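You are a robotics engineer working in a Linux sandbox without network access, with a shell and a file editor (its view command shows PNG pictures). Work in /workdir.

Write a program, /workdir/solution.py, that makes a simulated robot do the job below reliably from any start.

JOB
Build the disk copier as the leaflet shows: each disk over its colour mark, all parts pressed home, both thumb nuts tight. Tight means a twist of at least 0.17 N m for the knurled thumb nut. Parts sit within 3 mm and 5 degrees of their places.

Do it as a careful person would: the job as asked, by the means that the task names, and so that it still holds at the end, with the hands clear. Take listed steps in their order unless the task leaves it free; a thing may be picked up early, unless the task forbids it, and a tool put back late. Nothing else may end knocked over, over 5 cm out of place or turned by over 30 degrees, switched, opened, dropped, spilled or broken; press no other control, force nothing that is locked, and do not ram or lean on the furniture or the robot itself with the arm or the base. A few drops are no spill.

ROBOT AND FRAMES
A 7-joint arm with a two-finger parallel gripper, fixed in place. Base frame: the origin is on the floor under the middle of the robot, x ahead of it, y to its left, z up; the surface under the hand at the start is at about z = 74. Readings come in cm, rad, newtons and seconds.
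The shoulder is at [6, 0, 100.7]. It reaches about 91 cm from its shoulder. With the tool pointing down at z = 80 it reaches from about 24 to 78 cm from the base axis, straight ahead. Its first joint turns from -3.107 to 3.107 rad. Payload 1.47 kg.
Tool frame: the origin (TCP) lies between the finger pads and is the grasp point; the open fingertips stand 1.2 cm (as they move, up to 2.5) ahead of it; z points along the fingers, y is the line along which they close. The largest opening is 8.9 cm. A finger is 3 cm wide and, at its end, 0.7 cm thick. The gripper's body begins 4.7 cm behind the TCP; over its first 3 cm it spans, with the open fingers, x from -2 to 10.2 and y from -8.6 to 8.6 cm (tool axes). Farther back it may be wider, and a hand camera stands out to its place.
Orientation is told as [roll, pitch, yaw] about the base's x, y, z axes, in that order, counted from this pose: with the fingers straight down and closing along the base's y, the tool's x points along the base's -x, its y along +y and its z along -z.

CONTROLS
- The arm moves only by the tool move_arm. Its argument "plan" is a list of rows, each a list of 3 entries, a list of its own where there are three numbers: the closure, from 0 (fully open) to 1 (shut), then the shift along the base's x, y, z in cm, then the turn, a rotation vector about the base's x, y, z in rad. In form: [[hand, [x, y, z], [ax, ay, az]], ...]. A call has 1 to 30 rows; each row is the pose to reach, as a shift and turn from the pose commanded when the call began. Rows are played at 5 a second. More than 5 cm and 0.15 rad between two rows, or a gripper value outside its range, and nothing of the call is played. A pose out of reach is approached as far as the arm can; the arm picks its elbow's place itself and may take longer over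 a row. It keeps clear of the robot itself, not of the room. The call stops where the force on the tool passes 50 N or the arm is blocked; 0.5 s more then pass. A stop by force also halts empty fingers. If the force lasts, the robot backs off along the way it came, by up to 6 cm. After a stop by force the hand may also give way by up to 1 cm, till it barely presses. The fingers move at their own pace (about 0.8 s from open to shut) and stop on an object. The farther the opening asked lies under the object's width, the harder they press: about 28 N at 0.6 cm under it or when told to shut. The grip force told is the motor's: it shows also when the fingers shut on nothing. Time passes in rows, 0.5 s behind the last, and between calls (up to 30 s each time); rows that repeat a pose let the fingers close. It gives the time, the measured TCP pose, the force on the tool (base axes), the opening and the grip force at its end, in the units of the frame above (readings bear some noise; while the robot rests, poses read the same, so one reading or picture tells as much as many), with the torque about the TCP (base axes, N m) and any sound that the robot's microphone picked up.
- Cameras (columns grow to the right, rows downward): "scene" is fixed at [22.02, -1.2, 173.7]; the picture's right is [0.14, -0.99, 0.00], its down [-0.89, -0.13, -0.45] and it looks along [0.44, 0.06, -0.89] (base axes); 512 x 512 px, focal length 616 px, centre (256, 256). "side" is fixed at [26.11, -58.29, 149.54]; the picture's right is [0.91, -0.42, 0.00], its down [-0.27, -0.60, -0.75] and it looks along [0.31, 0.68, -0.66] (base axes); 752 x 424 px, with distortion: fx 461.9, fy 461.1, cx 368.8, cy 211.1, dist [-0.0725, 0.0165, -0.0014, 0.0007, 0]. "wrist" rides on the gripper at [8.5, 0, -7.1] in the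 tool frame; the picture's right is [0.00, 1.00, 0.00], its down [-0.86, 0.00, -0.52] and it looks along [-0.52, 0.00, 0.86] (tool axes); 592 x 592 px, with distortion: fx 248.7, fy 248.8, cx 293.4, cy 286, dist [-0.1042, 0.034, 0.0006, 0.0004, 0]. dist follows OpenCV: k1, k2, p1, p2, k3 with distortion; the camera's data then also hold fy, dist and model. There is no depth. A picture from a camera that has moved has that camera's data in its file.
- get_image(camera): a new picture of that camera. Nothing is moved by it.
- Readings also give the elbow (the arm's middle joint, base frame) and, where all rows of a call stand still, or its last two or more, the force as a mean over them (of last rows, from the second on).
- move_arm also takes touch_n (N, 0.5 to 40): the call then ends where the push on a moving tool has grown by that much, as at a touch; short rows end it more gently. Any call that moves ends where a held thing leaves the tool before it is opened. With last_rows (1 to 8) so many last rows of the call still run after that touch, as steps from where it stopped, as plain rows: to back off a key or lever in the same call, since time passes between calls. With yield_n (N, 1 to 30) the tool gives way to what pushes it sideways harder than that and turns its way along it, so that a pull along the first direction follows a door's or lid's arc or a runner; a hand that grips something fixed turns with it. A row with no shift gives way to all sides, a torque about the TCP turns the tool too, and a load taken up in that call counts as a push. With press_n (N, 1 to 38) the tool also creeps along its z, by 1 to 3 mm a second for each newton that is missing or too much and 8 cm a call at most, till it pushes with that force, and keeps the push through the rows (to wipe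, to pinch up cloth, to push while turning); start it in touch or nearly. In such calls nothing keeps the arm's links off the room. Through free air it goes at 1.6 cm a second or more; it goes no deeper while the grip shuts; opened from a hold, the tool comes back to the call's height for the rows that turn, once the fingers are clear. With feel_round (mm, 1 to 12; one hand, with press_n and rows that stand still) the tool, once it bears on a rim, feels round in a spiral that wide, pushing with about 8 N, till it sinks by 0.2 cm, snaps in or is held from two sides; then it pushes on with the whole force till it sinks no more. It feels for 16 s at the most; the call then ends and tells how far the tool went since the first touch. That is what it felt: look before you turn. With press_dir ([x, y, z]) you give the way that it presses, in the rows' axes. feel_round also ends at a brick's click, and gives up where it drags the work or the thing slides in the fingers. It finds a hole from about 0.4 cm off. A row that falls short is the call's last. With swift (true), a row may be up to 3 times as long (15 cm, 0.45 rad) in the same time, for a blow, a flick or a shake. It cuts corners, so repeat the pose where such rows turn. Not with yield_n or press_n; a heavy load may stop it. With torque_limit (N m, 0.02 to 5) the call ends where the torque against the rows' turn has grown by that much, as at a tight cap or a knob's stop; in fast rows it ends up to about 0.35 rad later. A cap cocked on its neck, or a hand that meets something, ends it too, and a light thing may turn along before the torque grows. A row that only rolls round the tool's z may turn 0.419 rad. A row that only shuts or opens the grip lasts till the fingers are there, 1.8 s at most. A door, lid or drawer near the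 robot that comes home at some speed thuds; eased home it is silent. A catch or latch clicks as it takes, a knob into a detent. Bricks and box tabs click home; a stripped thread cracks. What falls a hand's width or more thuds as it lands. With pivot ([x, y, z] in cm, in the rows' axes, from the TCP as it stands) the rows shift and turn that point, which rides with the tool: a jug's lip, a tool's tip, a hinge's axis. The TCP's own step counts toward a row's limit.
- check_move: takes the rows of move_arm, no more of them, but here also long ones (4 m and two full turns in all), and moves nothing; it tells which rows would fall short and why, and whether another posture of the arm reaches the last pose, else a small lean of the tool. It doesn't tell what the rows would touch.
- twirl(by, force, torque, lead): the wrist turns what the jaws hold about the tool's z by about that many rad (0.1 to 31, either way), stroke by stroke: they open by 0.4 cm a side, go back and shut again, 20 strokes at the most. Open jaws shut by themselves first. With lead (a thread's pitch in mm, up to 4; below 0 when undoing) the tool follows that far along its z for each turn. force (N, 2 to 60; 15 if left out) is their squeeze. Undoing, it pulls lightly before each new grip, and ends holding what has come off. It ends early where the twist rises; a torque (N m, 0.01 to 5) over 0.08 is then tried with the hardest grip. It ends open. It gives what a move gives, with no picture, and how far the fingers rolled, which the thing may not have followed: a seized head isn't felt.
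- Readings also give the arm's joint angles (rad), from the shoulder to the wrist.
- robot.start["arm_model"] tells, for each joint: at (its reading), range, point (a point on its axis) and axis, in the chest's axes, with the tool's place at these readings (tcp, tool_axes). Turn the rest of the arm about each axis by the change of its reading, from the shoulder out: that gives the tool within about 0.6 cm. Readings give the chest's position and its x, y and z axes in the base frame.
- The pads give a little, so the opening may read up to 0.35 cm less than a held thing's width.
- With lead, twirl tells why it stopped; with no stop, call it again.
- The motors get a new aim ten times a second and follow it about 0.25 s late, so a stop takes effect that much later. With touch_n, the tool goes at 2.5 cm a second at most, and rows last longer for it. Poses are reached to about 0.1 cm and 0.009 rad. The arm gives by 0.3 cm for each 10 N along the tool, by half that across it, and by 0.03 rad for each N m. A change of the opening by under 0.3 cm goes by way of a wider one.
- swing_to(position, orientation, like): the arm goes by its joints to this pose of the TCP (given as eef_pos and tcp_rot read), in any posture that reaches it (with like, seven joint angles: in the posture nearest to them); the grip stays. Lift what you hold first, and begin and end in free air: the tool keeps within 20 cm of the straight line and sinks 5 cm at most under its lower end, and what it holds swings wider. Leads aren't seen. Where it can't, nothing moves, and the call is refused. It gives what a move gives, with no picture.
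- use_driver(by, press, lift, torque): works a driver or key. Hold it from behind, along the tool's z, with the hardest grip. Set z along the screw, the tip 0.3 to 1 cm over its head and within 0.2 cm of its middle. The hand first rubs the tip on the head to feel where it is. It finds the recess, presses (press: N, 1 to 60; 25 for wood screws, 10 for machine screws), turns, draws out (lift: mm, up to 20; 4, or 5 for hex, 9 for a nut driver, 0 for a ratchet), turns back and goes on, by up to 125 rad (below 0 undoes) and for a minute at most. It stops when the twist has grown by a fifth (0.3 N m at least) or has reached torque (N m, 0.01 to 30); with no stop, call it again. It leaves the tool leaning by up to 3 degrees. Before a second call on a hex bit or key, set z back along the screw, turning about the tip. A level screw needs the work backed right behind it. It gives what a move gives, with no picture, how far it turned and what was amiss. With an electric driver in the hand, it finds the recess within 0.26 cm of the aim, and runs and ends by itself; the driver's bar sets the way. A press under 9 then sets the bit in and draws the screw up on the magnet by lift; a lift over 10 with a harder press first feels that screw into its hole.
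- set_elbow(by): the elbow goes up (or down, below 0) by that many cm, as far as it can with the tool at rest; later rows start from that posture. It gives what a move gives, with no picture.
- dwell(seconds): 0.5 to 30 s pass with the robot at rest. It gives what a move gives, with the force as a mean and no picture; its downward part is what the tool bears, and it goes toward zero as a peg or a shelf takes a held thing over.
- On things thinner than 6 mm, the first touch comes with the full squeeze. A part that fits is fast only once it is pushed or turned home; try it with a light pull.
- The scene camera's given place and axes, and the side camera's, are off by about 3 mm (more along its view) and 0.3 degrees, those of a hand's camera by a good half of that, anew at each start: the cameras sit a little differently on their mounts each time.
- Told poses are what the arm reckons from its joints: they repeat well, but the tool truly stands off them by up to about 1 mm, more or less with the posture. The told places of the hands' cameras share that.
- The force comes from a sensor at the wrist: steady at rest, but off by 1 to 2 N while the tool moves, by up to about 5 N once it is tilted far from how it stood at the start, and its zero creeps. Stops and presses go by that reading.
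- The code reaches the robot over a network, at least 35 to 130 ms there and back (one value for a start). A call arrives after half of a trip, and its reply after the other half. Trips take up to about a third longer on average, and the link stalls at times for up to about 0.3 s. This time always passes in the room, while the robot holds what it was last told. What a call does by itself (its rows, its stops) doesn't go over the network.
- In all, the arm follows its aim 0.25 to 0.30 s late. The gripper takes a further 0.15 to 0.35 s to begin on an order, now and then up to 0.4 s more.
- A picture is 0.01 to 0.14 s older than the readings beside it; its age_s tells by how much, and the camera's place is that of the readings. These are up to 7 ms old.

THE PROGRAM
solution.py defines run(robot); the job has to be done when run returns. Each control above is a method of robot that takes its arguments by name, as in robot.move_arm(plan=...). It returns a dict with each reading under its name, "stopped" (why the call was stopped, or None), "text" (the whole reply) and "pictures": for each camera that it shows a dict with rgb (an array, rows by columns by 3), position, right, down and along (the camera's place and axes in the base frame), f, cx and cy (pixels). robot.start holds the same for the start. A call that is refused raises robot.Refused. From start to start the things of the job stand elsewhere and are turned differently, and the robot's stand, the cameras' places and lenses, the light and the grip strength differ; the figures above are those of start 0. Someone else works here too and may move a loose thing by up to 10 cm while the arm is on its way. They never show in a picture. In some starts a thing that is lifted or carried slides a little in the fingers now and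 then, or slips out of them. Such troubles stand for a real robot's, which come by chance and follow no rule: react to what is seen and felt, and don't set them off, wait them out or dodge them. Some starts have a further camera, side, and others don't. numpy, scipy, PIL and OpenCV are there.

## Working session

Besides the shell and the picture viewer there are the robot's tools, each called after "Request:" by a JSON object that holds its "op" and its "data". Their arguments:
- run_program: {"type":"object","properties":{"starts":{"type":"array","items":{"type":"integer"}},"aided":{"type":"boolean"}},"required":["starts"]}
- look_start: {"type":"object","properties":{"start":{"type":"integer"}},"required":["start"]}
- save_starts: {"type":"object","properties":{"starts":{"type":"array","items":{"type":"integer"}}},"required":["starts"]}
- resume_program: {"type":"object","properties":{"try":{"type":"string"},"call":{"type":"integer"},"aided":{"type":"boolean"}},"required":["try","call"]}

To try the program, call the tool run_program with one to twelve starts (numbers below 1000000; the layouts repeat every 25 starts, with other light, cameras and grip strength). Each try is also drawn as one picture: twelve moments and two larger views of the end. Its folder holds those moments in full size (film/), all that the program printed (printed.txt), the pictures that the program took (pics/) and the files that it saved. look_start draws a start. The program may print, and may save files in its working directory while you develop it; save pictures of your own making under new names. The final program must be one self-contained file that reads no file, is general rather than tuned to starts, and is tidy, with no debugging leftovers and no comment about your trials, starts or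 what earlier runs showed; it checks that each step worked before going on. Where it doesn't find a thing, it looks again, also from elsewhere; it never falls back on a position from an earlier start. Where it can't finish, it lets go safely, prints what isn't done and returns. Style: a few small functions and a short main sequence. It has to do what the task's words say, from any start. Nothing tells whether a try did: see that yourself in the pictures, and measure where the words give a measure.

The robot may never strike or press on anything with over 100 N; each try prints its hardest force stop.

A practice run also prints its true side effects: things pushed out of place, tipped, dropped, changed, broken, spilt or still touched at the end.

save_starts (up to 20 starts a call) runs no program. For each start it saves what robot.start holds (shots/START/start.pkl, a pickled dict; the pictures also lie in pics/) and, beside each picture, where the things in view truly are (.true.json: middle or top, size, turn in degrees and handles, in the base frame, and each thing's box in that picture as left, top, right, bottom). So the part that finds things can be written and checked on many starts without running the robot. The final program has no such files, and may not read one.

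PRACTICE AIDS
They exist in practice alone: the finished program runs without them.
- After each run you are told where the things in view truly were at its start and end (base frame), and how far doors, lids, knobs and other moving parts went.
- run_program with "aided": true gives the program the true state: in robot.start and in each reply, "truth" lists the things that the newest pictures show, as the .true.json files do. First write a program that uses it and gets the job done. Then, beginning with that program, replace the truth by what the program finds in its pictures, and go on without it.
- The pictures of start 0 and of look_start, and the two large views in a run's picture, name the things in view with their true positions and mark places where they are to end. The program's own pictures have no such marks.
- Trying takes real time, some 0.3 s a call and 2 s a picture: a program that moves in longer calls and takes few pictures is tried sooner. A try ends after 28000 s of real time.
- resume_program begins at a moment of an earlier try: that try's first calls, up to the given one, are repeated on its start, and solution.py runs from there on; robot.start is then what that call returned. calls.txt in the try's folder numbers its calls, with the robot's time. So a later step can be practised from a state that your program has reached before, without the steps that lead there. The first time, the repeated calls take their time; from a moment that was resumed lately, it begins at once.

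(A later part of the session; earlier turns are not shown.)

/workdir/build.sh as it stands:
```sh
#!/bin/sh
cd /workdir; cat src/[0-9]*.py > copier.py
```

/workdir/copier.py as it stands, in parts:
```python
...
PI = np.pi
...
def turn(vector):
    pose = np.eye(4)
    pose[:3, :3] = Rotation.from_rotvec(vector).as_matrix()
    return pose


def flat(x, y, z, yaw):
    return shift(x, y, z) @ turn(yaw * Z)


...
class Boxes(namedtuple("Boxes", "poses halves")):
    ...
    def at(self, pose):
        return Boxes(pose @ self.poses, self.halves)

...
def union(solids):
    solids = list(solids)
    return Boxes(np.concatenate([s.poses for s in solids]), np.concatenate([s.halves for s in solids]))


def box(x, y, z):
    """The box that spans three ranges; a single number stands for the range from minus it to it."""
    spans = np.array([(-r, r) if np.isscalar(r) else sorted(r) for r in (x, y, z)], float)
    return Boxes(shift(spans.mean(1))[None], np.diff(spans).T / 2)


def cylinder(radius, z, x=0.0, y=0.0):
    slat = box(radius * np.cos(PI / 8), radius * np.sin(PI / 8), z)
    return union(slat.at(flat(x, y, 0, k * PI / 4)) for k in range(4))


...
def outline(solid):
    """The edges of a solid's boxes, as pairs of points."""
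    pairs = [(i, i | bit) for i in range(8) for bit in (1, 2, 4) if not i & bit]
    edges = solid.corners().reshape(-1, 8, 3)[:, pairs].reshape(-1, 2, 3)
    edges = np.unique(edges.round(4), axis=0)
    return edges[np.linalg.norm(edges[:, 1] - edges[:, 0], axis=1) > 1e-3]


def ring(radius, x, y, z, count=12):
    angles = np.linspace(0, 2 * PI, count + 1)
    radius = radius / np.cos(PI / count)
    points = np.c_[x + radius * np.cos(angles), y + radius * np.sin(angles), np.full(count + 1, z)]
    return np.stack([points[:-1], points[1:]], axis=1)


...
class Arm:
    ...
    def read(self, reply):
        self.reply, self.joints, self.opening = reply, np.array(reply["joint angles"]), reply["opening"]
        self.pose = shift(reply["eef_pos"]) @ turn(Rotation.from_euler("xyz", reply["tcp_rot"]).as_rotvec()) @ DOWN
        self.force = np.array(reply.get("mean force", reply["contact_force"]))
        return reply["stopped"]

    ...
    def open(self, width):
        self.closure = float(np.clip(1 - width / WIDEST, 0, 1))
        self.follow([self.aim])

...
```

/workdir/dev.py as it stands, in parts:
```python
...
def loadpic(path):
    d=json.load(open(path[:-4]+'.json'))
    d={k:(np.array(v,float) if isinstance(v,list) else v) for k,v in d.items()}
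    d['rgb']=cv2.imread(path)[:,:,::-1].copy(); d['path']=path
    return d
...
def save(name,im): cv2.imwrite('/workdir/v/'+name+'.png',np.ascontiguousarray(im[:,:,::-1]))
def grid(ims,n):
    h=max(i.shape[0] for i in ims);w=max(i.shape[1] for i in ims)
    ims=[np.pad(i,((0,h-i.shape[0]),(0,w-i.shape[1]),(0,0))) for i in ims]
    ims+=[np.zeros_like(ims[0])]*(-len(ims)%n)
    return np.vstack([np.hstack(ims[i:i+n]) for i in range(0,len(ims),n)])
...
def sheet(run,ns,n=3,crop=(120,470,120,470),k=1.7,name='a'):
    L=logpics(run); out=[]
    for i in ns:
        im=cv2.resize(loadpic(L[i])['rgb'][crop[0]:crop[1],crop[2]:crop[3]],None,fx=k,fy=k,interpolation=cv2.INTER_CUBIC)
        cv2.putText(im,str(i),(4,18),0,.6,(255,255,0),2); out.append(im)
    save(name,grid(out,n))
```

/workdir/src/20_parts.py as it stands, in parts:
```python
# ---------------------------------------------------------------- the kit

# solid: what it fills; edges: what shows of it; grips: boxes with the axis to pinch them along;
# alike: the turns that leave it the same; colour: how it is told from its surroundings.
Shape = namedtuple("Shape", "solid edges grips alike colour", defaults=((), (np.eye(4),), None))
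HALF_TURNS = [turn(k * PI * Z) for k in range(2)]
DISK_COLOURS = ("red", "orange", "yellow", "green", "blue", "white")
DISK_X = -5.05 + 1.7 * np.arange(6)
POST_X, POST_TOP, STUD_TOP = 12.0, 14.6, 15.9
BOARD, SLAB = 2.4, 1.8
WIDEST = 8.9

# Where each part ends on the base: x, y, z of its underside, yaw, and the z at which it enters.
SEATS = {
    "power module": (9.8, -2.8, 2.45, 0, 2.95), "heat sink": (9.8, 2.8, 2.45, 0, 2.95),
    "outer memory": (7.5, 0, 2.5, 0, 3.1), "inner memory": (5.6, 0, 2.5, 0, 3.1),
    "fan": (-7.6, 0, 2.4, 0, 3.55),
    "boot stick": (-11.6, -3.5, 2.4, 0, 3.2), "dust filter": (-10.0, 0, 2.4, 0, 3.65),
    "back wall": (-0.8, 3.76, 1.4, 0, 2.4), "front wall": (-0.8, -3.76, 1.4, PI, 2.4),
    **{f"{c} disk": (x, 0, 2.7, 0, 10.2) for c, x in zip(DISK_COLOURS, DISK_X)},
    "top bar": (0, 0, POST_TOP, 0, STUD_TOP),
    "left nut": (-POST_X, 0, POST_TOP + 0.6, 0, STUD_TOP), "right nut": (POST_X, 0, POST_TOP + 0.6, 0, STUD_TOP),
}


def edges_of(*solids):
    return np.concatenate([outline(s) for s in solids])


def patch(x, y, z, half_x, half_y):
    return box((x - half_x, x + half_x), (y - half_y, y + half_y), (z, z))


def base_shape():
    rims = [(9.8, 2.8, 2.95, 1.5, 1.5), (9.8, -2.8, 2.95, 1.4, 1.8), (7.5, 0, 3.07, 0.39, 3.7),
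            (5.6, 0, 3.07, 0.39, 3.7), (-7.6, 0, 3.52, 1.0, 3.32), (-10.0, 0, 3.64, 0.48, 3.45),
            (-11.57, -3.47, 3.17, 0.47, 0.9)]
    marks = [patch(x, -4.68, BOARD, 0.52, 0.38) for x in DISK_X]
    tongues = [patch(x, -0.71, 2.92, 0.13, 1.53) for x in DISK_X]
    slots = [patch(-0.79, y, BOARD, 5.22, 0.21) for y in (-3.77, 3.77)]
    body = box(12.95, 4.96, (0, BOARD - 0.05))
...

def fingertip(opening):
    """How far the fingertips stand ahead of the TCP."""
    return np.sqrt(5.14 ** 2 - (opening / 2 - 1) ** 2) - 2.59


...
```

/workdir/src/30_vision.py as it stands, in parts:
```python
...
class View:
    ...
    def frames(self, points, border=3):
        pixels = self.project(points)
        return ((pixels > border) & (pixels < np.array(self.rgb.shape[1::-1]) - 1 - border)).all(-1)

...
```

```bash
cd /workdir && sed -n 75,420p runs/008*/log.txt | grep -v "move_arm {'n'" | grep -v "pic wrist" | grep -v swing_to | cut -c1-200 | sed -n 20,260p
```

```text
inhand [-0.03, 0.0, -0.01, -0.14, -0.0, 0.0] 0.48 276
inhand [-0.05, -0.01, 0.01, 0.19, 0.0, -0.0] 0.46 253
base1 [56.8, -5.97, 73.96, -0.01, 0.03, -90.11] 0.6537692134988078
inhand [-0.03, 0.01, 0.0, 0.32, 0.0, -0.0] 0.52 257
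base2 [56.89, -5.94, 73.97, -0.01, 0.06, -90.06] 0.6369493157019391
above [-0.04, 0.03, 0.89, 0.01, -0.13, 0.02]
  #82 move_arm {'touch_n': 3, 'n': 15, 'd': [0.0, 0.0, -2.1]} t 120.0 [55.25, -13.46, 81.76] F [-1.7, -0.2, -0.8] o 0.32 25.1 stopped in row 4: the force on the tool changed by as much as was asked; t
touch 3 [0.02, -0.02, 0.56, -0.22, -0.13, 0.02]
  #83 move_arm {'touch_n': 8, 'n': 12, 'd': [0.0, 0.0, -1.77]} t 121.6 [55.15, -13.49, 81.6] F [-0.9, 0.0, 0.2] o 0.32 25.1 stopped in row 5: the force on the tool changed by as much as was asked; the
touch 8 [0.05, -0.08, 0.41, 0.3, -0.02, -0.06]
  #84 move_arm {'touch_n': 15, 'n': 11, 'd': [0.0, 0.0, -1.61]} t 123.5 [55.15, -13.49, 81.43] F [-4.0, 0.6, 1.0] o 0.32 25.2 heard: snap stopped in row 7: the force on the tool changed by as much as 
touch 15 [0.05, -0.11, 0.23, -0.1, -0.02, -0.06]
  #85 move_arm {'touch_n': 25, 'n': 10, 'd': [0.0, 0.0, -1.44]} t 126.1 [55.15, -13.49, 81.41] F [-3.9, 0.6, 1.7] o 0.32 25.0 stopped in row 10: the force on the tool changed by as much as was asked; 
touch 25 [0.05, -0.1, 0.22, 0.12, -0.02, -0.0]
inhand [-0.05, -0.01, -0.0, -0.39, -0.0, 0.0] 0.57 243
seated [-0.02, 0.0, -0.0, 0.0, 0.26, 0.09] 0.6496374544056597
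===== inner memory w 0.3 tool [0.0, 0.0, 4.88, 180.0, 0.0, 90.0]
look1 [69.31, -29.32, 74.8, 0.0, 0.0, -90.26] 0.6671062954585602 from [69.3, -29.4, 74.8, 0.0, 0.0, -90.0]
look2 [69.32, -29.31, 74.8, 0.01, -0.02, -90.21] 0.698336796575151
  #97 move_arm {'touch_n': 6, 'n': 2, 'd': [0.01, 0.01, -1.12]} t 143.7 [69.32, -29.34, 79.69] F [0.0, 0.2, -0.2] o 1.28 0.1
inhand [0.0, 0.03, -0.02, 0.11, 0.0, -0.0] 0.56 246
inhand [-0.04, -0.01, -0.02, -0.02, -0.0, 0.0] 0.67 200
base1 [56.73, -5.96, 73.96, -0.0, 0.05, -89.84] 0.5944716899105853
inhand [-0.03, 0.02, -0.01, 0.12, 0.0, -0.0] 0.69 200
base2 [56.75, -5.97, 73.95, 0.01, 0.06, -89.87] 0.6278966249880858
above [-0.02, 0.04, 0.91, 0.11, -0.19, 0.18]
  #107 move_arm {'touch_n': 3, 'n': 15, 'd': [0.0, 0.0, -2.1]} t 156.3 [56.81, -11.6, 81.57] F [-0.4, -0.7, -1.8] o 0.32 25.7 heard: snap stopped in row 7: the force on the tool changed by as much as 
touch 3 [0.03, 0.03, 0.24, 0.0, -0.08, 0.18]
  #108 move_arm {'touch_n': 8, 'n': 10, 'd': [0.0, 0.0, -1.44]} t 157.9 [56.81, -11.6, 81.57] F [-0.9, -0.1, 0.0] o 0.32 25.1 stopped in row 5: the force on the tool changed by as much as was asked; t
touch 8 [0.04, 0.03, 0.24, 0.0, -0.19, 0.18]
  #109 move_arm {'touch_n': 15, 'n': 10, 'd': [0.0, 0.0, -1.44]} t 159.8 [56.81, -11.6, 81.57] F [-1.1, 0.2, 0.9] o 0.32 25.5 stopped in row 7: the force on the tool changed by as much as was asked; t
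touch 15 [0.04, 0.03, 0.24, 0.0, -0.19, 0.18]
  #110 move_arm {'touch_n': 25, 'n': 10, 'd': [0.0, 0.0, -1.44]} t 162.4 [56.81, -11.6, 81.55] F [0.5, 0.0, -0.3] o 0.32 25.0 stopped in row 10: the force on the tool changed by as much as was asked; 
touch 25 [0.04, 0.05, 0.22, 0.23, -0.19, 0.18]
inhand [-0.07, -0.01, -0.02, -0.01, -0.0, 0.0] 0.56 175
seated [-0.06, -0.0, 0.07, -0.03, 0.24, 0.01] 0.7837607814153046
===== fan w 6.0 tool [0.0, 0.0, 4.53, 180.0, 7.5, 180.0]
look1 [65.21, -41.93, 73.99, 0.05, -0.05, -4.59] 0.4348855410144457 from [65.3, -42.1, 74.0, 0.0, 0.0, -4.0]
look2 [65.22, -41.92, 73.98, 0.09, -0.16, -4.8] 0.3691214927823864
  #122 move_arm {'touch_n': 6, 'n': 5, 'd': [0.0, 0.01, -4.48]} t 182.2 [65.26, -41.93, 78.54] F [-0.1, 0.0, -0.1] o 7.01 0.2
inhand [0.42, 0.02, -0.25, -0.0, -1.84, 0.0] 0.64 166
inhand [0.39, 0.01, -0.24, -0.0, -0.24, 0.0] 0.77 166
base1 [56.78, -6.14, 73.95, 0.01, 0.06, -89.89] 0.6937754478699922
inhand [0.34, 0.03, -0.29, 0.0, 0.31, -0.0] 0.73 141
base2 [56.73, -6.15, 73.94, 0.0, 0.05, -89.88] 0.6524010443840983
above [0.05, -0.08, 1.42, -0.02, 0.01, -0.06]
  #133 move_arm {'touch_n': 3, 'n': 18, 'd': [0.0, 0.0, -2.65]} t 195.0 [56.75, 1.51, 82.21] F [-0.7, 0.1, 0.1] o 6.02 27.9 stopped in row 3: the force on the tool changed by as much as was asked; the
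touch 3 [0.04, -0.03, 1.35, 0.09, 0.01, -0.04]
  #134 move_arm {'touch_n': 8, 'n': 18, 'd': [0.0, 0.0, -2.55]} t 196.6 [56.79, 1.51, 82.21] F [-0.3, 0.2, 0.4] o 6.02 28.2 stopped in row 5: the force on the tool changed by as much as was asked; the
touch 8 [0.04, -0.08, 1.35, -0.02, 0.01, -0.06]
  #135 move_arm {'touch_n': 15, 'n': 18, 'd': [0.0, 0.0, -2.55]} t 198.8 [56.78, 1.5, 82.21] F [-0.9, 0.5, 1.0] o 6.02 27.9 stopped in row 8: the force on the tool changed by as much as was asked; the
touch 15 [0.03, -0.06, 1.35, 0.09, 0.01, -0.04]
  #136 move_arm {'touch_n': 25, 'n': 18, 'd': [0.0, 0.0, -2.55]} t 201.8 [56.8, 1.43, 82.01] F [-0.8, 0.1, 0.6] o 6.02 27.7 stopped in row 12: the force on the tool changed by as much as was asked; th
touch 25 [-0.04, -0.09, 1.15, -0.02, 0.01, -0.06]
inhand [0.26, -0.0, -0.11, -0.0, -1.3, 0.0] 0.48 136
seated [-0.01, -0.02, -0.41, 0.01, -0.05, 0.1] 0.3388651077439653
===== boot stick w 0.8 tool [-0.0, -0.1, 4.51, -180.0, -7.5, 90.0]
look1 [52.7, -23.85, 75.0, 0.0, -0.02, -90.13] 0.42974036752622596 from [52.8, -24.0, 75.0, 0.0, 0.0, -90.0]
look2 [52.66, -23.84, 75.0, 0.0, -0.06, -90.23] 0.490937597204612
  #147 move_arm {'touch_n': 6, 'n': 3, 'd': [-0.04, 0.01, -2.99]} t 214.9 [52.59, -23.8, 79.49] F [-0.4, 0.5, -0.1] o 1.82 0.1
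inhand [-0.01, 0.0, -0.02, -0.05, -0.0, 0.0] 0.19 56
inhand [-0.0, 0.0, -0.0, 0.0, 0.0, 0.0] 0.0 0
base1 [56.77, -6.26, 73.94, 0.0, 0.06, -90.06] 0.575299917100173
inhand [0.0, 0.0, 0.0, 0.0, 0.0, 0.0] 0.0 0
base2 [56.69, -6.31, 73.93, 0.01, 0.06, -90.05] 0.5304548304503334
above [-0.04, -0.05, 1.06, -0.0, 0.05, 0.25]
  #158 move_arm {'touch_n': 3, 'n': 16, 'd': [0.0, 0.0, -2.3]} t 227.9 [53.15, 5.14, 81.79] F [-0.2, -2.1, 0.3] o 0.8 28.0 stopped in row 3: the force on the tool changed by as much as was asked; the 
touch 3 [0.15, 0.02, 0.96, -0.0, -0.23, 0.04]
  #159 move_arm {'touch_n': 8, 'n': 15, 'd': [0.0, 0.0, -2.16]} t 229.6 [53.16, 5.15, 81.57] F [0.0, -2.5, -0.9] o 0.8 27.9 stopped in row 6: the force on the tool changed by as much as was asked; the
touch 8 [0.15, 0.03, 0.74, -0.0, -0.29, 0.04]
  #160 move_arm {'touch_n': 15, 'n': 13, 'd': [0.0, 0.0, -1.94]} t 232.0 [53.15, 5.14, 81.19] F [-0.9, -2.6, 1.7] o 0.8 28.0 heard: snap stopped in row 9: the force on the tool changed by as much as w
touch 15 [0.15, 0.02, 0.36, -0.0, -0.23, 0.04]
  #161 move_arm {'touch_n': 25, 'n': 11, 'd': [0.0, 0.0, -1.56]} t 234.7 [53.19, 5.14, 81.17] F [-0.9, -2.8, 2.5] o 0.8 27.9 stopped in row 11: the force on the tool changed by as much as was asked; t
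touch 25 [0.15, 0.07, 0.34, 0.11, -0.23, 0.04]
inhand [0.0, 0.0, 0.0, 0.0, 0.0, 0.0] 0.0 0
seated [0.0, 0.0, -0.0, 0.0, 0.0, -0.0] 0.0
===== dust filter w 0.5 tool [0.0, 2.03, 7.83, 180.0, 7.5, 90.0]
look1 [51.31, 17.72, 74.4, -0.0, -0.03, -0.01] 0.7494578304269957 from [51.3, 17.6, 74.4, 0.0, 0.0, 0.0]
look2 [51.29, 17.74, 74.39, -0.01, -0.05, 0.01] 0.6058692914830679
  #172 move_arm {'touch_n': 6, 'n': 3, 'd': [-0.02, 0.02, -2.97]} t 252.4 [51.26, 19.76, 82.19] F [-0.2, 0.4, 0.3] o 1.47 0.1
inhand [0.03, -0.09, -0.02, -0.74, -0.0, 0.0] 0.46 184
inhand [-0.04, -0.04, -0.02, -0.26, -0.0, 0.0] 0.34 121
base1 [56.74, -6.21, 73.93, 0.01, 0.06, -90.01] 0.5519537592286224
inhand [-0.04, 0.12, -0.06, 0.52, 0.0, -0.0] 0.61 118
base2 [56.71, -6.21, 73.93, 0.01, 0.07, -89.96] 0.5215096677120707
above [-0.06, 0.02, 1.53, 0.15, 0.17, 0.15]
  #183 move_arm {'touch_n': 3, 'n': 19, 'd': [0.0, 0.0, -2.75]} t 264.8 [58.71, 3.82, 85.67] F [-0.3, 0.3, 0.6] o 0.48 26.3 stopped in row 3: the force on the tool changed by as much as was asked; the
touch 3 [-0.07, -0.0, 1.54, 0.04, 0.17, 0.15]
  #184 move_arm {'touch_n': 8, 'n': 19, 'd': [0.0, 0.0, -2.74]} t 266.4 [58.77, 3.82, 85.66] F [-0.6, 0.5, 1.0] o 0.48 26.5 stopped in row 5: the force on the tool changed by as much as was asked; the
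touch 8 [-0.07, 0.06, 1.53, 0.04, 0.17, 0.15]
  #185 move_arm {'touch_n': 15, 'n': 19, 'd': [0.0, 0.0, -2.73]} t 268.5 [58.81, 3.82, 85.68] F [-0.5, 0.3, 1.0] o 0.48 26.2 stopped in row 8: the force on the tool changed by as much as was asked; th
touch 15 [-0.07, 0.1, 1.55, 0.04, 0.17, 0.15]
  #186 move_arm {'touch_n': 25, 'n': 19, 'd': [0.0, 0.0, -2.75]} t 271.5 [58.83, 3.82, 85.68] F [-1.3, 0.0, 1.8] o 0.48 26.6 stopped in row 12: the force on the tool changed by as much as was asked; t
touch 25 [-0.07, 0.13, 1.54, 0.15, 0.17, 0.15]
inhand [-0.03, 0.04, -0.03, 0.05, 0.0, -0.0] 0.55 109
seated [0.09, 0.01, 0.0, 0.01, 0.15, 0.1] 0.6538947534740359
===== back wall w 0.8 tool [-0.0, -0.2, 8.71, 180.0, 0.0, 180.0]
look1 [62.69, 17.7, 74.4, 0.13, 0.02, -90.4] 0.6376883592223985 from [62.7, 17.6, 74.4, 0.0, 0.0, -90.0]
look2 [62.72, 17.74, 74.4, 0.33, 0.06, -90.35] 0.6472854100267594
  #197 move_arm {'touch_n': 6, 'n': 4, 'd': [-0.01, 0.03, -3.08]} t 284.4 [62.42, 17.74, 83.12] F [-0.2, 0.3, -0.1] o 1.79 0.3
inhand [-0.2, 0.04, 0.07, -0.0, 0.44, 0.0] 0.45 192
inhand [-0.22, -0.02, -0.02, -0.0, 0.99, 0.0] 0.57 208
base1 [56.77, -6.2, 73.92, 0.01, 0.07, -89.91] 0.5678951594956633
inhand [-0.19, -0.03, -0.06, -0.0, 0.63, 0.0] 0.52 208
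base2 [56.75, -6.16, 73.92, 0.01, 0.07, -89.82] 0.5319805915381008
above [-0.08, -0.03, 1.28, -0.03, -0.07, -0.12]
  #207 move_arm {'touch_n': 3, 'n': 17, 'd': [0.0, 0.0, -2.5]} t 295.7 [60.32, -5.31, 83.77] F [-0.2, 0.3, 0.4] o 0.83 28.0 stopped in row 13: the force on the tool changed by as much as was asked; th
touch 3 [0.0, 0.01, -0.28, -0.03, -0.19, -0.12]
  #208 move_arm {'touch_n': 8, 'n': 7, 'd': [0.0, 0.0, -0.92]} t 297.3 [60.34, -5.29, 83.77] F [-0.3, 0.2, 0.6] o 0.83 28.0 stopped in row 5: the force on the tool changed by as much as was asked; the
touch 8 [-0.0, 0.03, -0.28, -0.03, -0.3, -0.18]
  #209 move_arm {'touch_n': 15, 'n': 7, 'd': [0.0, 0.0, -0.92]} t 299.6 [60.37, -5.27, 83.74] F [-0.8, 0.1, 0.8] o 0.83 27.7 stopped in row 7: the force on the tool changed by as much as was asked; th
touch 15 [-0.0, 0.04, -0.31, -0.14, -0.42, -0.07]
  #210 move_arm {'touch_n': 25, 'n': 6, 'd': [0.0, 0.0, -0.89]} t 301.4 [60.39, -5.27, 83.73] F [-5.3, 1.0, 14.5] o 0.83 28.0
touch 25 [-0.04, 0.06, -0.32, -0.15, -0.19, -0.07]
inhand [-0.15, 0.03, 0.03, -0.0, 0.3, 0.0] 0.47 180
seated [-0.0, 0.04, 0.11, 0.64, -0.11, -0.52] 0.6301003719022309
===== front wall w 0.8 tool [-0.0, -0.2, 6.11, 180.0, 0.0, 180.0]
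look1 [57.18, 17.73, 74.4, 0.12, 0.02, -90.43] 0.5948187178503161 from [57.2, 17.6, 74.4, 0.0, 0.0, -90.0]
look2 [57.19, 17.75, 74.4, 0.31, 0.03, -90.33] 0.5612547072023416
  #220 move_arm {'touch_n': 6, 'n': 6, 'd': [-0.02, 0.02, -5.68]} t 313.5 [56.94, 17.75, 80.49] F [-0.3, 0.4, 0.0] o 1.76 0.0
inhand [-0.06, 0.02, 0.12, -0.0, 0.57, 0.0] 0.29 156
inhand [-0.17, -0.0, 0.01, -0.0, 1.3, 0.01] 0.36 156
base1 [56.8, -6.11, 73.93, 0.01, 0.07, -89.89] 0.6630418917938088
inhand [-0.17, 0.01, 0.02, -0.0, 0.7, 0.0] 0.39 158
base2 [56.75, -6.1, 73.93, 0.01, 0.07, -89.92] 0.6470363977868339
above [0.04, -0.01, 1.31, -0.08, -0.07, 0.3]
  #232 move_arm {'touch_n': 3, 'n': 17, 'd': [0.0, 0.0, -2.5]} t 328.9 [53.2, -5.32, 82.55] F [-0.2, 0.2, 0.2] o 0.83 27.8 stopped in row 3: the force on the tool changed by as much as was asked; the 
touch 3 [0.02, -0.03, 1.1, -0.08, -0.07, 0.3]
  #233 move_arm {'touch_n': 8, 'n': 16, 'd': [0.0, 0.0, -2.3]} t 330.4 [53.24, -5.33, 82.53] F [-0.2, 0.6, 1.1] o 0.83 28.3 stopped in row 5: the force on the tool changed by as much as was asked; the
touch 8 [0.02, -0.07, 1.08, -0.02, -0.18, 0.19]
  #234 move_arm {'touch_n': 15, 'n': 16, 'd': [0.0, 0.0, -2.28]} t 333.7 [53.29, -5.64, 81.66] F [-0.8, 0.6, 0.8] o 0.83 27.5 stopped in row 13: the force on the tool changed by as much as was asked; 
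touch 15 [-0.28, -0.14, 0.21, -0.2, -0.3, -0.04]
  #235 move_arm {'touch_n': 25, 'n': 10, 'd': [-0.12, 0.31, -1.41]} t 336.5 [53.33, -5.63, 81.65] F [-1.0, 0.8, 1.3] o 0.83 28.0 stopped in row 10: the force on the tool changed by as much as was aske
touch 25 [-0.31, -0.12, 0.2, 0.32, 0.1, -0.15]
inhand [-0.05, -0.01, -0.03, 0.0, -0.97, -0.01] 0.36 143
seated [-0.0, -0.02, 0.01, 1.54, -0.03, 0.19] 0.5069079031185121
===== red disk w 7.0 tool [-0.0, 0.0, 8.8, 180.0, 0.0, 0.0]
look1 [71.33, 16.49, 74.39, -0.03, 0.04, -89.28] 0.5847480385195636 from [71.3, 16.4, 74.4, 0.0, 0.0, -90.0]
look2 [71.33, 16.49, 74.38, -0.14, 0.11, -89.23] 0.4792167204874853
  #245 move_arm {'touch_n': 6, 'n': 6, 'd': [0.01, -0.02, -5.72]} t 349.6 [71.41, 16.47, 83.1] F [-0.2, 0.3, 0.3] o 8.0 0.1
inhand [-0.15, 0.04, -0.07, 0.0, 0.26, -0.0] 0.49 187
inhand [-0.12, -0.03, -0.08, 0.0, 0.23, -0.0] 0.65 302
base1 [56.74, -6.1, 73.92, 0.01, 0.07, -90.03] 0.5714199867828395
inhand [-0.18, 0.01, -0.02, 0.0, 0.72, -0.01] 0.56 307
base2 [56.81, -6.1, 73.93, 0.01, 0.07, -89.99] 0.5952043206945509
above [0.02, 0.12, 8.41, -0.55, -0.48, -0.16]
  #255 move_arm {'touch_n': 3, 'n': 17, 'd': [0.0, 0.0, -6.5]} t 359.7 [57.0, -1.0, 93.81] F [-0.3, -0.1, 1.3] o 7.01 27.4 stopped in row 2: the force on the tool changed by as much as was asked; the 
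touch 3 [0.03, 0.09, 8.42, -0.55, -0.48, -0.16]
  #256 move_arm {'touch_n': 8, 'n': 18, 'd': [0.0, 0.0, -7.11]} t 360.9 [56.99, -1.0, 93.81] F [-0.5, -0.1, 0.6] o 7.01 27.7 stopped in row 3: the force on the tool changed by as much as was asked; th
touch 8 [0.03, 0.08, 8.42, -0.49, -0.48, -0.16]
  #257 move_arm {'touch_n': 15, 'n': 18, 'd': [0.0, 0.0, -7.11]} t 362.4 [57.06, -0.97, 93.75] F [-0.3, 0.2, -0.7] o 7.04 27.5 stopped in row 5: the force on the tool changed by as much as was asked; 
touch 15 [0.0, 0.16, 8.35, -0.44, -0.48, -0.05]
  #258 move_arm {'touch_n': 25, 'n': 18, 'd': [0.0, 0.0, -7.05]} t 365.2 [57.45, -0.99, 91.9] F [-0.3, 0.6, 2.4] o 7.62 21.7 stopped in row 11: the force on the tool changed by as much as was asked; t
touch 25 [0.02, 0.56, 6.5, -0.38, -0.48, -0.22]
inhand [0.41, -0.01, -0.16, -0.0, -2.06, 0.02] 0.26 305
seated [-0.06, 0.04, 0.24, 0.04, 0.21, -0.13] 0.3600469662653702
  #265 move_arm {'touch_n': 3, 'n': 20, 'd': [0.0, 0.0, -3.81]} t 378.4 [55.0, -1.01, 89.59] F [0.0, 0.1, 0.1] o 0.0 22.7
  #266 move_arm {'touch_n': 3, 'n': 1, 'd': [0.0, 0.0, -0.19]} t 379.2 [55.03, -1.0, 89.49] F [0.1, 0.0, 0.4] o 0.0 22.4
press 3 -1.09
  #267 move_arm {'touch_n': 8, 'n': 1, 'd': [0.0, 0.0, 0.0]} t 380.0 [55.01, -0.99, 89.43] F [-0.3, 0.0, 0.2] o 0.0 22.3
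press 8 -1.15
```

```bash
cd /workdir && cat t5.py t3.py jf.py t11.py; python - <<'E'
from dev import *
sheet('008',[5,8,11,14],2,(0,592,0,592),1.3)
E
```

```text
from ov import *
from tw import *
from tr import truth
L=dev.logpics('008'); b=bench_from(truth(7))
M=shift(-.25,.15,-.43)@turn(np.radians([.06,-.03,.01]))
def view(n,o=8.9):
    v=View(dev.loadpic(L[n])); h=hand_solid(o); v.tool=v.told@inverse(LENS); v.hand=Boxes(h.poses[:-2],h.halves[:-2]).at(v.tool); return v.correct(M)
def pose(*a): return shift(a[:3])@turn(Rotation.from_euler('xyz',a[3:],degrees=True).as_rotvec())
if __name__=='__main__':
    F=pose(65.22,-41.92,73.98,0.09,-0.16,-4.8); S=SHAPES['fan']; g=inverse(pose(0,0,4.53,180,7.5,180))
    out=[overlay(view(n,7),S,F,n=600) for n in (119,121)]+[overlay(view(n,6),S,view(n).tool@g,n=600) for n in (126,131,137)]
    out.append(overlay(view(131,6),SHAPES['base'],pose(56.73,-6.15,73.94,0,0,-89.9),n=600,pad=.5))
    dev.save('a',dev.grid(out,3))
from tw import *
from tr import truth
from ov import show
import pickle,time,sys
for i in map(int,sys.argv[1:]):
    s=pickle.load(open(f'shots/{i}/start.pkl','rb')); L=Linkage(s)
    try: b=bench_from(truth(i))
    except Exception as e: print(i,'no truth',e); continue
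    for n in SEATS:
        if n not in b.poses: continue
        t=time.time(); seat=b.seat(n); early=1.3 if 'disk' in n else 0
        goals=np.array([shift(0,0,early)@seat@a for a in SHAPES[n].alike])
        p=plan_carry(L,b,n,goals,(4,SEATS[n][4]-SEATS[n][2]+2-early))
        if p.tool is None: print(i,n,'NONE',round(time.time()-t,1))
        else:
            A=b.poses[n]@p.tool;B=inverse(b.poses['base'])@p.goal@p.tool
            print(i,n,'cost %.1f w %.1f'%(p.cost,p.width),'tip',apply(p.tool,[0,0,fingertip(p.width)]).round(2),'lean %.0f %.0f'%(np.degrees(np.arccos(-A[2,2])),np.degrees(np.arccos(-B[2,2]))),'x',B[:3,0].round(1),'z',B[:3,2].round(1),round(time.time()-t,1))
        b.poses[n]=seat
"""joint fit: mounts per session, poses per (session,thing), shared params"""
from dm import *
class P(dict):
    __getattr__=dict.__getitem__
def joint(par,sig,sessions,makers,it=5,mfree=1.):
    """sessions: list of dict(mount,things={name:[pose,free,views]},others=fn)"""
    keys=[k for k in par if sig.get(k,0)]; n=len(keys)
    slots=[(si,nm) for si,s in enumerate(sessions) for nm in s['things']]; N=n+6*len(sessions)+6*len(slots)
    MS=np.array([.3,.3,.3,.01,.01,.01])*mfree
    for _ in range(it):
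        rows=[];off=[];W=[];cache={}
        for gi,(si,nm) in enumerate(slots):
            s=sessions[si]; T,free,vs=s['things'][nm]; mk=makers[nm.split('#')[0]]
            if mk not in cache:
                S=mk(P(par)); e=S.edges; cnt=np.maximum(1,np.round(np.linalg.norm(e[:,1]-e[:,0],axis=1)/.25)).astype(int)
                wh=np.repeat(np.arange(len(e)),cnt); sh=np.concatenate([(np.arange(c)+.5)/c for c in cnt])[:,None]
                pts=lambda e:e[wh,0]*(1-sh)+e[wh,1]*sh
                p0=pts(e); dP={i:(pts(mk(P({**par,k:par[k]+1e-3})).edges)-p0)*1e3*sig[k] for i,k in enumerate(keys)}
                cache[mk]=S,p0,unit(e[wh,1]-e[wh,0]),{i:d for i,d in dP.items() if abs(d).max()>0}
            S,p0,Tn,dP=cache[mk]; w=apply(T,p0); c=T[:3,3]
            o=union([s['others'](nm),S.solid.at(T)])
            for v in vs:
                v.correct(s['mount']); R=v.pose[:3,:3]
                mo=[d@T[:3,:3].T for d in dP.values()]+[k[:3]+np.cross(k[3:],w-c) for k in np.diag(free)]+[-(R@k[:3]+np.cross(R@k[3:],w-v.eye)) for k in np.diag(MS)]
                pr,sl=observe([v],w,Tn@T[:3,:3].T,o,mo,0)
                if len(pr)<5: continue
                a,b=nearest_edges(pr); r=np.zeros((len(a),N),np.float32); k=len(dP)
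                r[:,list(dP)]=sl[:,:k]; j=n+6*len(sessions)+6*gi; r[:,j:j+6]=sl[:,k:k+6]; r[:,n+6*si:n+6*si+6]=sl[:,k+6:]
                rows.append(r);off.append(a);W.append(b)
        rows=np.concatenate(rows);off=np.concatenate(off);W=np.concatenate(W)
        d=polish(off,W,rows,np.zeros(N))
        for i,k in enumerate(keys): par[k]+=d[i]*sig[k]
        for si,s in enumerate(sessions):
            m=d[n+6*si:n+6*si+6]*MS; s['mount']=s['mount']@shift(m[:3])@turn(m[3:])
        for gi,(si,nm) in enumerate(slots):
            t=sessions[si]['things'][nm]; j=n+6*len(sessions)+6*gi; t[0]=twist(t[0][:3,3],d[j:j+6]*t[1])@t[0]
        print('share',round(float((W*np.exp(-(off-rows@d)**2)).mean()),3),len(W),[show(s['mount']) for s in sessions])
from t8 import *
par0,ss=pickle.load(open('j0.pkl','rb'))
for s,(m,_) in zip(S,ss): s['mount']=m
for v in V7.values(): v.correct(S[1]['mount'])
for v in V: v.correct(S[0]['mount'])
fr=np.array([.3,.3,1e-4,1e-5,1e-5,1e-5])
for si,nm,T in ((0,'nut#1',flat(56.6,-25.4,75.8,0)),(0,'nut#2',flat(46.7,7,74,0)),(1,'nut#1',flat(42.55,1.1,74,0)),(1,'nut#2',flat(59.6,-22.6,75.8,0))):
    vs=near(V if si==0 else list(V7.values()),T[:3,3],6); m=fit(SHAPES['left nut'],T,vs,S[si]['others']('x'),loose(.5,.001,.001,.0001)); S[si]['things'][nm]=[m.pose,fr,vs]
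# wall in hand
for k,(n,z,fl) in enumerate(((201,8.71,180),(205,8.71,180),(224,6.11,180))):
    v=view(n,.83); S[1]['things'][f'wall#h{k}']=[v.tool@inverse(pose(0,-.2,z,180,0,180)),np.array([.02,.02,.02,.001,.001,.001]),[v]]
par=dict(nr=1.25,nh=1.0,hr=.26,wx=5.2,wy=.2,wz=8.8,wr=.6,w0=1.5,w1=8.3,dt=.48,dw=3.5,dh=10,d0=-2.9,d1=-.6,dz=11.5,lw=3.15,l0=.3,l1=9.2,pw=2.6,p0=2.3,p1=8.4,
  ft=.25,fw=3.1,fh=6.2,f0=1.1,fz=7.8,fr=2.7,fc=3.1,st=.4,sw=.85,sz=4.5,s0=1.0,mt=.06,mw=3.4,mh=3,ct=.15,c0=.9,c1=2.6,cw=.7,ca=.83,cb=2.5,
  pr=.42,py=.7,rx=7.3,ry=13.4,rz=1.8,tx=-4.4,ty=7,ta=.8,tb=3.05,bx=13.1,by=2.4,br=.35,bh=12)
sig={k:.15 for k in par}
def ringx(r,x,y,z,n=16): return ring(r,0,0,x,n)[...,[2,0,1]]+(0,y,z)
def nut(p): return Shape(cylinder(p.nr,(0,p.nh)),np.concatenate([ring(r,0,0,z,n) for z in (0,p.nh) for r,n in((p.nr,16),(p.hr,8))]))
def wall(p):
    pl=box(p.wx,p.wy,(0,p.wz)); ribs=[box((max(x-.3,-p.wx),min(x+.3,p.wx)),(-p.wr,-p.wy),(p.w0,p.w1)) for x in np.arange(-3,4)*1.7]
    return Shape(union([pl]+ribs),np.concatenate([rawedges(pl)]+[rawedges(r) for r in ribs]))
def rx(x,a,z0,z1): return rect(0,(z0+z1)/2,x,a,(z1-z0)/2)[...,[2,0,1]]
def tab(t,w,h,a,b,z,pr):
    path=[(-w,0),(-w,h),(a,h),(a,z),(b,z),(b,h),(w,h),(w,0)]; A,B=(np.c_[np.full(8,s*t),path] for s in(-1,1))
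    return Shape(union([box(t,w,(0,h)),box(t,(a,b),(h,z))]),np.concatenate([np.stack(q,1) for q in((A,B),(A,np.roll(A,1,0)),(B,np.roll(B,1,0)))]+pr))
def disk(p): return tab(p.dt,p.dw,p.dh,p.d0,p.d1,p.dz,[rx(s*p.dt,p.lw,p.l0,p.l1) for s in(-1,1)]+[rx(p.dt,p.pw,p.p0,p.p1)])
def filt(p): return tab(p.ft,p.fw,p.fh,-p.f0,p.f0,p.fz,[ringx(p.fr,s*p.ft,0,p.fc) for s in(-1,1)])
def stick(p): b=box(p.st,p.sw,(p.s0,p.sz)); return Shape(b,rawedges(b))
def mem(p):
    c=[box(p.mt,p.mw,(0,p.mh))]+[box(p.ct,(y-p.cw,y+p.cw),(p.c0,p.c1)) for y in(-p.cb,-p.ca,p.ca,p.cb)]; return Shape(union(c),rawedges(union(c)))
def power(p): b=box(1.1,1.5,(0,1.8)); return Shape(b,np.concatenate([rawedges(b)]+[ring(p.pr,0,s*p.py,1.8,10) for s in(-1,1)]))
def rack(p): b=box(p.rx,p.ry,(0,p.rz)); return Shape(b,rawedges(b))
def tray(p): b=box(p.rx,p.ry,(0,p.rz)); return Shape(b,np.concatenate([rawedges(b),rect(p.tx,p.ty,p.rz,p.ta,p.tb)]))
def bar(p): b=box(p.bx,p.by,(0,.6)); return Shape(b,np.concatenate([rawedges(b)]+[ring(p.br,s*p.bh,0,.6,8) for s in(-1,1)]))
mk={'nut':nut,'wall':wall,'back wall':wall,'front wall':wall,'dust filter':filt,'boot stick':stick,'inner memory':mem,'outer memory':mem,'power module':power,'rack':rack,'tray':tray,'top bar':bar,**{c+' disk':disk for c in DISK_COLOURS}}
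S2=[{**s,'things':{k:v for k,v in s['things'].items() if k.split('#')[0] in mk}} for s in S]
joint(par,sig,S2,mk,it=5,mfree=1e-4)
print({k:round(float(v),2) for k,v in par.items()})
for s in S2:
    t=s['things']
    for k,v in t.items():
        h=SLOTS[k][0] if k in SLOTS else 'rack' if 'disk' in k else None
        print(k,show(inverse(t[h][0])@v[0] if h else v[0]))
out=[]
for si,k,i in ((0,'nut#1',0),(0,'nut#2',0),(1,'wall#h0',0),(0,'front wall',1),(0,'yellow disk',1),(0,'dust filter',0),(0,'boot stick',0),(0,'inner memory',0),(0,'inner memory',2)):
    T,_,vs=S2[si]['things'][k]; out.append(overlay(vs[i],mk[k.split('#')[0]](P(par)),T,S[si]['others'](k),n=560))
dev.save('a',dev.grid(out,3))
```

```bash
cd /workdir && python - <<'E'
s=open('src/20_parts.py').read()
tail=s[s.index('def fingertip'):]
new='''# ---------------------------------------------------------------- the kit

# solid: what it fills; edges: what shows of it; grips: solids with the axis to pinch them along;
# alike: the turns that leave it the same; colour: how it is told from its surroundings.
Shape = namedtuple("Shape", "solid edges grips alike colour", defaults=((), (np.eye(4),), None))
HALF_TURNS = [turn(k * PI * Z) for k in range(2)]
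QUARTER_TURNS = [turn(k * PI / 2 * Z) for k in range(4)]
DISK_COLOURS = ("red", "orange", "yellow", "green", "blue", "white")
DISK_X = -5.04 + 1.7 * np.arange(6)
POST_X, POST_TOP, STUD_TOP = 12.0, 14.7, 15.9
BOARD, SLAB = 2.48, 1.8
WIDEST = 8.9

# Where each part ends on the base, in the leaflet's order; mouth is the height at which it enters.
Seat = namedtuple("Seat", "x y z yaw mouth")
SEATS = {
    "power module": Seat(9.8, -2.8, 2.7, 0, 3.1), "heat sink": Seat(9.8, 2.8, 2.7, 0, 3.1),
    "outer memory": Seat(7.5, 0, 2.7, 0, 3.2), "inner memory": Seat(5.6, 0, 2.7, 0, 3.2),
    "fan": Seat(-7.5, 0, 2.5, 0, 3.7),
    "boot stick": Seat(-11.46, -3.44, 2.7, 0, 3.3), "dust filter": Seat(-9.9, 0, 2.5, 0, 3.85),
    "back wall": Seat(-0.79, 3.77, 1.1, 0, 2.5), "front wall": Seat(-0.79, -3.77, 1.1, PI, 2.5),
    **{f"{colour} disk": Seat(x, 0, 2.7, 0, 9.9) for colour, x in zip(DISK_COLOURS, DISK_X)},
    "top bar": Seat(0, 0, POST_TOP, 0, STUD_TOP),
    "left nut": Seat(-POST_X, 0, POST_TOP + 0.6, 0, STUD_TOP),
    "right nut": Seat(POST_X, 0, POST_TOP + 0.6, 0, STUD_TOP),
}


def edges_of(*solids):
    return np.concatenate([outline(solid) for solid in solids])


def patch(x, y, z, half_x, half_y):
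    return box((x - half_x, x + half_x), (y - half_y, y + half_y), (z, z))


def face_ring(radius, x, z):
    return ring(radius, 0, z, x, 16)[..., [2, 0, 1]]


def base_shape():
    rims = [(9.8, 2.8, 3.09, 1.48, 1.49), (9.8, -2.8, 3.07, 1.4, 1.79), (7.5, 0, 3.16, 0.37, 3.69),
            (5.6, 0, 3.16, 0.37, 3.69), (-7.52, 0, 3.65, 0.97, 3.31), (-9.9, 0, 3.83, 0.485, 3.41),
            (-11.47, -3.44, 3.29, 0.46, 0.9)]
    marks = [patch(x, -4.68, BOARD, 0.5, 0.37) for x in DISK_X]
    tongues = [patch(x, -0.7, 3.045, 0.11, 1.51) for x in DISK_X]
    slots = [patch(-0.78, y, BOARD, 5.25, 0.22) for y in (-3.77, 3.77)]
    body = box(12.91, 4.95, (0, BOARD - 0.03))
    sockets = [box((x - a, x + a), (y - b, y + b), (0, z)) for x, y, z, a, b in rims]
    posts = [cylinder(r, (0, z), x) for x in (-POST_X, POST_X) for r, z in ((0.63, POST_TOP), (0.27, STUD_TOP))]
    rings = [ring(r, x, 0, z) for x in (-POST_X, POST_X) for r, z in ((0.6, POST_TOP), (0.15, STUD_TOP))]
    edges = edges_of(body, *marks, *tongues, *slots, *(patch(*rim) for rim in rims))
    return Shape(union([body, *sockets, *posts]), np.concatenate([edges, *rings]))


def block_shape(x, y, z, colour, alike, prints=()):
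    body = box(x / 2, y / 2, z)
    grips = [(body, axis) for axis in range(3) if 2 * body.halves[0, axis] < WIDEST - 1]
    return Shape(body, np.concatenate([outline(body), *prints]), grips, alike, colour)


def tabbed_shape(thick, wide, high, tab, top, colour, alike, prints):
    """A plate with a tab on its upper edge."""
    body, lug = box(thick / 2, wide / 2, (0, high)), box(thick / 2, tab, (high, top))
    path = [(-wide / 2, 0), (-wide / 2, high), (tab[0], high), (tab[0], top), (tab[1], top), (tab[1], high),
            (wide / 2, high), (wide / 2, 0)]
    a, b = (np.c_[np.full(8, side * thick / 2), path] for side in (-1, 1))
    edges = [np.stack(pair, axis=1) for pair in ((a, b), (a, np.roll(a, 1, 0)), (b, np.roll(b, 1, 0)))]
    both = union([body, lug])
    return Shape(both, np.concatenate(edges + prints), [(both, 0), (body, 1), (lug, 1)], alike, colour)


def disk_shape(colour):
    panels = [box((x, x), 3.09, (0.3, 9.3)) for x in (-0.47, 0.47)] + [box((0.47, 0.47), 2.6, (2.55, 8.46))]
    return tabbed_shape(0.94, 7.0, 10.0, (-2.86, -0.56), 11.47, colour, [np.eye(4)], [edges_of(*panels)])


def sink_shape():
    slits = union(box((1.2, 1.2), (y - 0.08, y + 0.08), (0.4, 2.0)) for y in (-0.78, -0.26, 0.26, 0.78))
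    return block_shape(2.4, 2.4, (0, 2.0), "gold", QUARTER_TURNS, [outline(slits.at(q)) for q in QUARTER_TURNS])


def memory_shape():
    card = box(0.06, 3.4, (0, 3.0))
    chips = [box(0.14, (y - 0.66, y + 0.66), (0.9, 2.78)) for y in (-2.47, -0.83, 0.83, 2.47)]
    return Shape(union([card, *chips]), edges_of(card, *chips), [(box(0.15, 3.4, (0, 3.0)), 0), (card, 1)],
                 colour="blue")


def stick_shape():
    shape = block_shape(0.78, 1.64, (1.14, 4.46), "purple", [np.eye(4)])
    return shape._replace(solid=union([shape.solid, box(0.22, 0.6, (0, 1.14))]))


def wall_shape():
    plate = box(5.2, 0.2, (0, 8.8))
    ribs = [box((max(x - 0.3, -5.2), min(x + 0.3, 5.2)), (-0.6, -0.2), (1.6, 8.25)) for x in np.arange(-3, 4) * 1.7]
    return Shape(union([plate, *ribs]), edges_of(plate, *ribs), [(box(5.2, (-0.6, 0.2), (0, 8.8)), 1)], colour="grey")


def nut_shape():
    rings = [ring(r, 0, 0, z, count) for z in (0, 1.2) for r, count in ((1.2, 16), (0.26, 6))]
    return Shape(cylinder(1.2, (0, 1.2)), np.concatenate(rings), [(box(0.5, 1.2, (0, 1.2)), 1)], colour="gold")


def slab_shape(*prints):
    body = box(7.34, 13.45, (0, SLAB))
    return Shape(body, edges_of(body, *prints))


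SHAPES = {
    "base": base_shape(),
    "rack": slab_shape(),
    "tray": slab_shape(patch(-4.5, 7.0, SLAB, 0.79, 3.07)),
    "power module": block_shape(2.2, 3.0, (0, 1.8), "black", HALF_TURNS,
                                [ring(0.39, 0, y, 1.8, 8) for y in (-0.7, 0.7)]),
    "heat sink": sink_shape(),
    "outer memory": memory_shape(), "inner memory": memory_shape(),
    "fan": block_shape(1.5, 6.0, (0, 6.0), "black", HALF_TURNS,
                       [face_ring(r, side * x, 3.0) for r, x in ((2.77, 0.75), (1.05, 0.75)) for side in (-1, 1)]),
    "boot stick": stick_shape(),
    "dust filter": tabbed_shape(0.46, 6.16, 6.18, (-1.06, 1.06), 7.78, "white", HALF_TURNS,
                                [face_ring(2.67, x, 3.0) for x in (-0.23, 0.23)]),
    "back wall": wall_shape(), "front wall": wall_shape(),
    **{f"{colour} disk": disk_shape(colour) for colour in DISK_COLOURS},
    "top bar": block_shape(26.2, 4.78, (0, 0.6), "dark", HALF_TURNS,
                           [ring(0.33, x, 0, 0.6, 8) for x in (-POST_X, POST_X)]),
    "left nut": nut_shape(), "right nut": nut_shape(),
}

# The slots of the rack and the tray, in their frames.
DISK_SLOTS = [flat(x, 9.0, 0.4, 0) for x in 2.4 * (np.arange(6) - 2.5)]
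SLOTS = {
    "back wall": ("rack", flat(0, 0.5, 0.4, 0)), "front wall": ("rack", flat(0, -5.0, 0.4, 0)),
    "dust filter": ("rack", flat(0, -11.0, 0.4, PI / 2)), "boot stick": ("tray", flat(-5.0, -9.5, 1.0, 0)),
    "inner memory": ("tray", flat(0.5, 7.0, 0.8, 0)), "outer memory": ("tray", flat(4.5, 7.0, 0.8, 0)),
}


'''
open('src/20_parts.py','w').write(new+tail)
E
./build.sh; ls pics start0 start0/pics; ls runs/00[3-7]*/pics | head -80; cat m0.py | head -30
```

```text
pics:

start0:
pics

start0/pics:
000_scene.json
000_scene.png
000_side.json
000_side.png
000_wrist.json
000_wrist.png
runs/003_start2/pics:
000_scene.json
000_scene.png
000_side.json
000_side.png
000_wrist.json
000_wrist.png

runs/004_start0/pics:
000_scene.json
000_scene.png
000_side.json
000_side.png
000_wrist.json
000_wrist.png
003_wrist.json
003_wrist.png
005_wrist.json
005_wrist.png
008_wrist.json
008_wrist.png
010_wrist.json
010_wrist.png
013_wrist.json
013_wrist.png
015_wrist.json
015_wrist.png
016_scene.json
016_scene.png
017_side.json
017_side.png
019_wrist.json
019_wrist.png
022_wrist.json
022_wrist.png

runs/005_start0/pics:
000_scene.json
000_scene.png
000_side.json
000_side.png
000_wrist.json
000_wrist.png
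005_wrist.json
005_wrist.png
007_wrist.json
007_wrist.png
009_wrist.json
009_wrist.png
016_wrist.json
016_wrist.png
018_wrist.json
018_wrist.png
020_wrist.json
020_wrist.png
023_wrist.json
023_wrist.png
025_wrist.json
025_wrist.png
027_wrist.json
027_wrist.png
030_wrist.json
030_wrist.png
032_wrist.json
032_wrist.png
034_wrist.json
034_wrist.png
037_wrist.json
037_wrist.png
039_wrist.json
039_wrist.png
041_wrist.json
041_wrist.png
043_wrist.json
043_wrist.png
046_wrist.json
046_wrist.png
048_wrist.json
048_wrist.png
050_wrist.json
from dev import *
from ba import corrected
import pickle
x=pickle.load(open('/workdir/cal0.pkl','rb'))[1]
P=[corrected(p,x) for p in pics('005')]
def frame(o,yaw):
    a=np.radians(yaw); return np.array(o,float),np.array([np.cos(a),np.sin(a),0]),np.array([-np.sin(a),np.cos(a),0])
O,EX,EY=frame([63.9,3.52,74],-90.68)
def height(idx,xr,yr,zs,O=O,EX=EX,EY=EY):
    sc=[]
    for z in zs:
        I=[rect(P[i],O+[0,0,z],EX,EY,xr,yr,30).astype(float) for i in idx]
        I=[(i-i.mean((0,1)))/i.std() for i in I]
        sc.append(np.mean(np.mean(I,0)**2))
    return float(round(zs[int(np.argmax(sc))],3)),float(round(max(sc),2))
```

```bash
cd /workdir && python - <<'E'
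from dev import *
import glob
fs=sorted(glob.glob('runs/00[456]*/pics/*_wrist.png'))
out=[]
for f in fs:
    im=cv2.resize(loadpic(f)['rgb'],(200,200),interpolation=cv2.INTER_AREA); cv2.putText(im,f.split('/')[1][:3]+'/'+f.split('/')[-1][:3],(2,14),0,.5,(255,255,0),1); out.append(im)
save('a',grid(out,8)); print(len(fs))
E
```

```text
55
```

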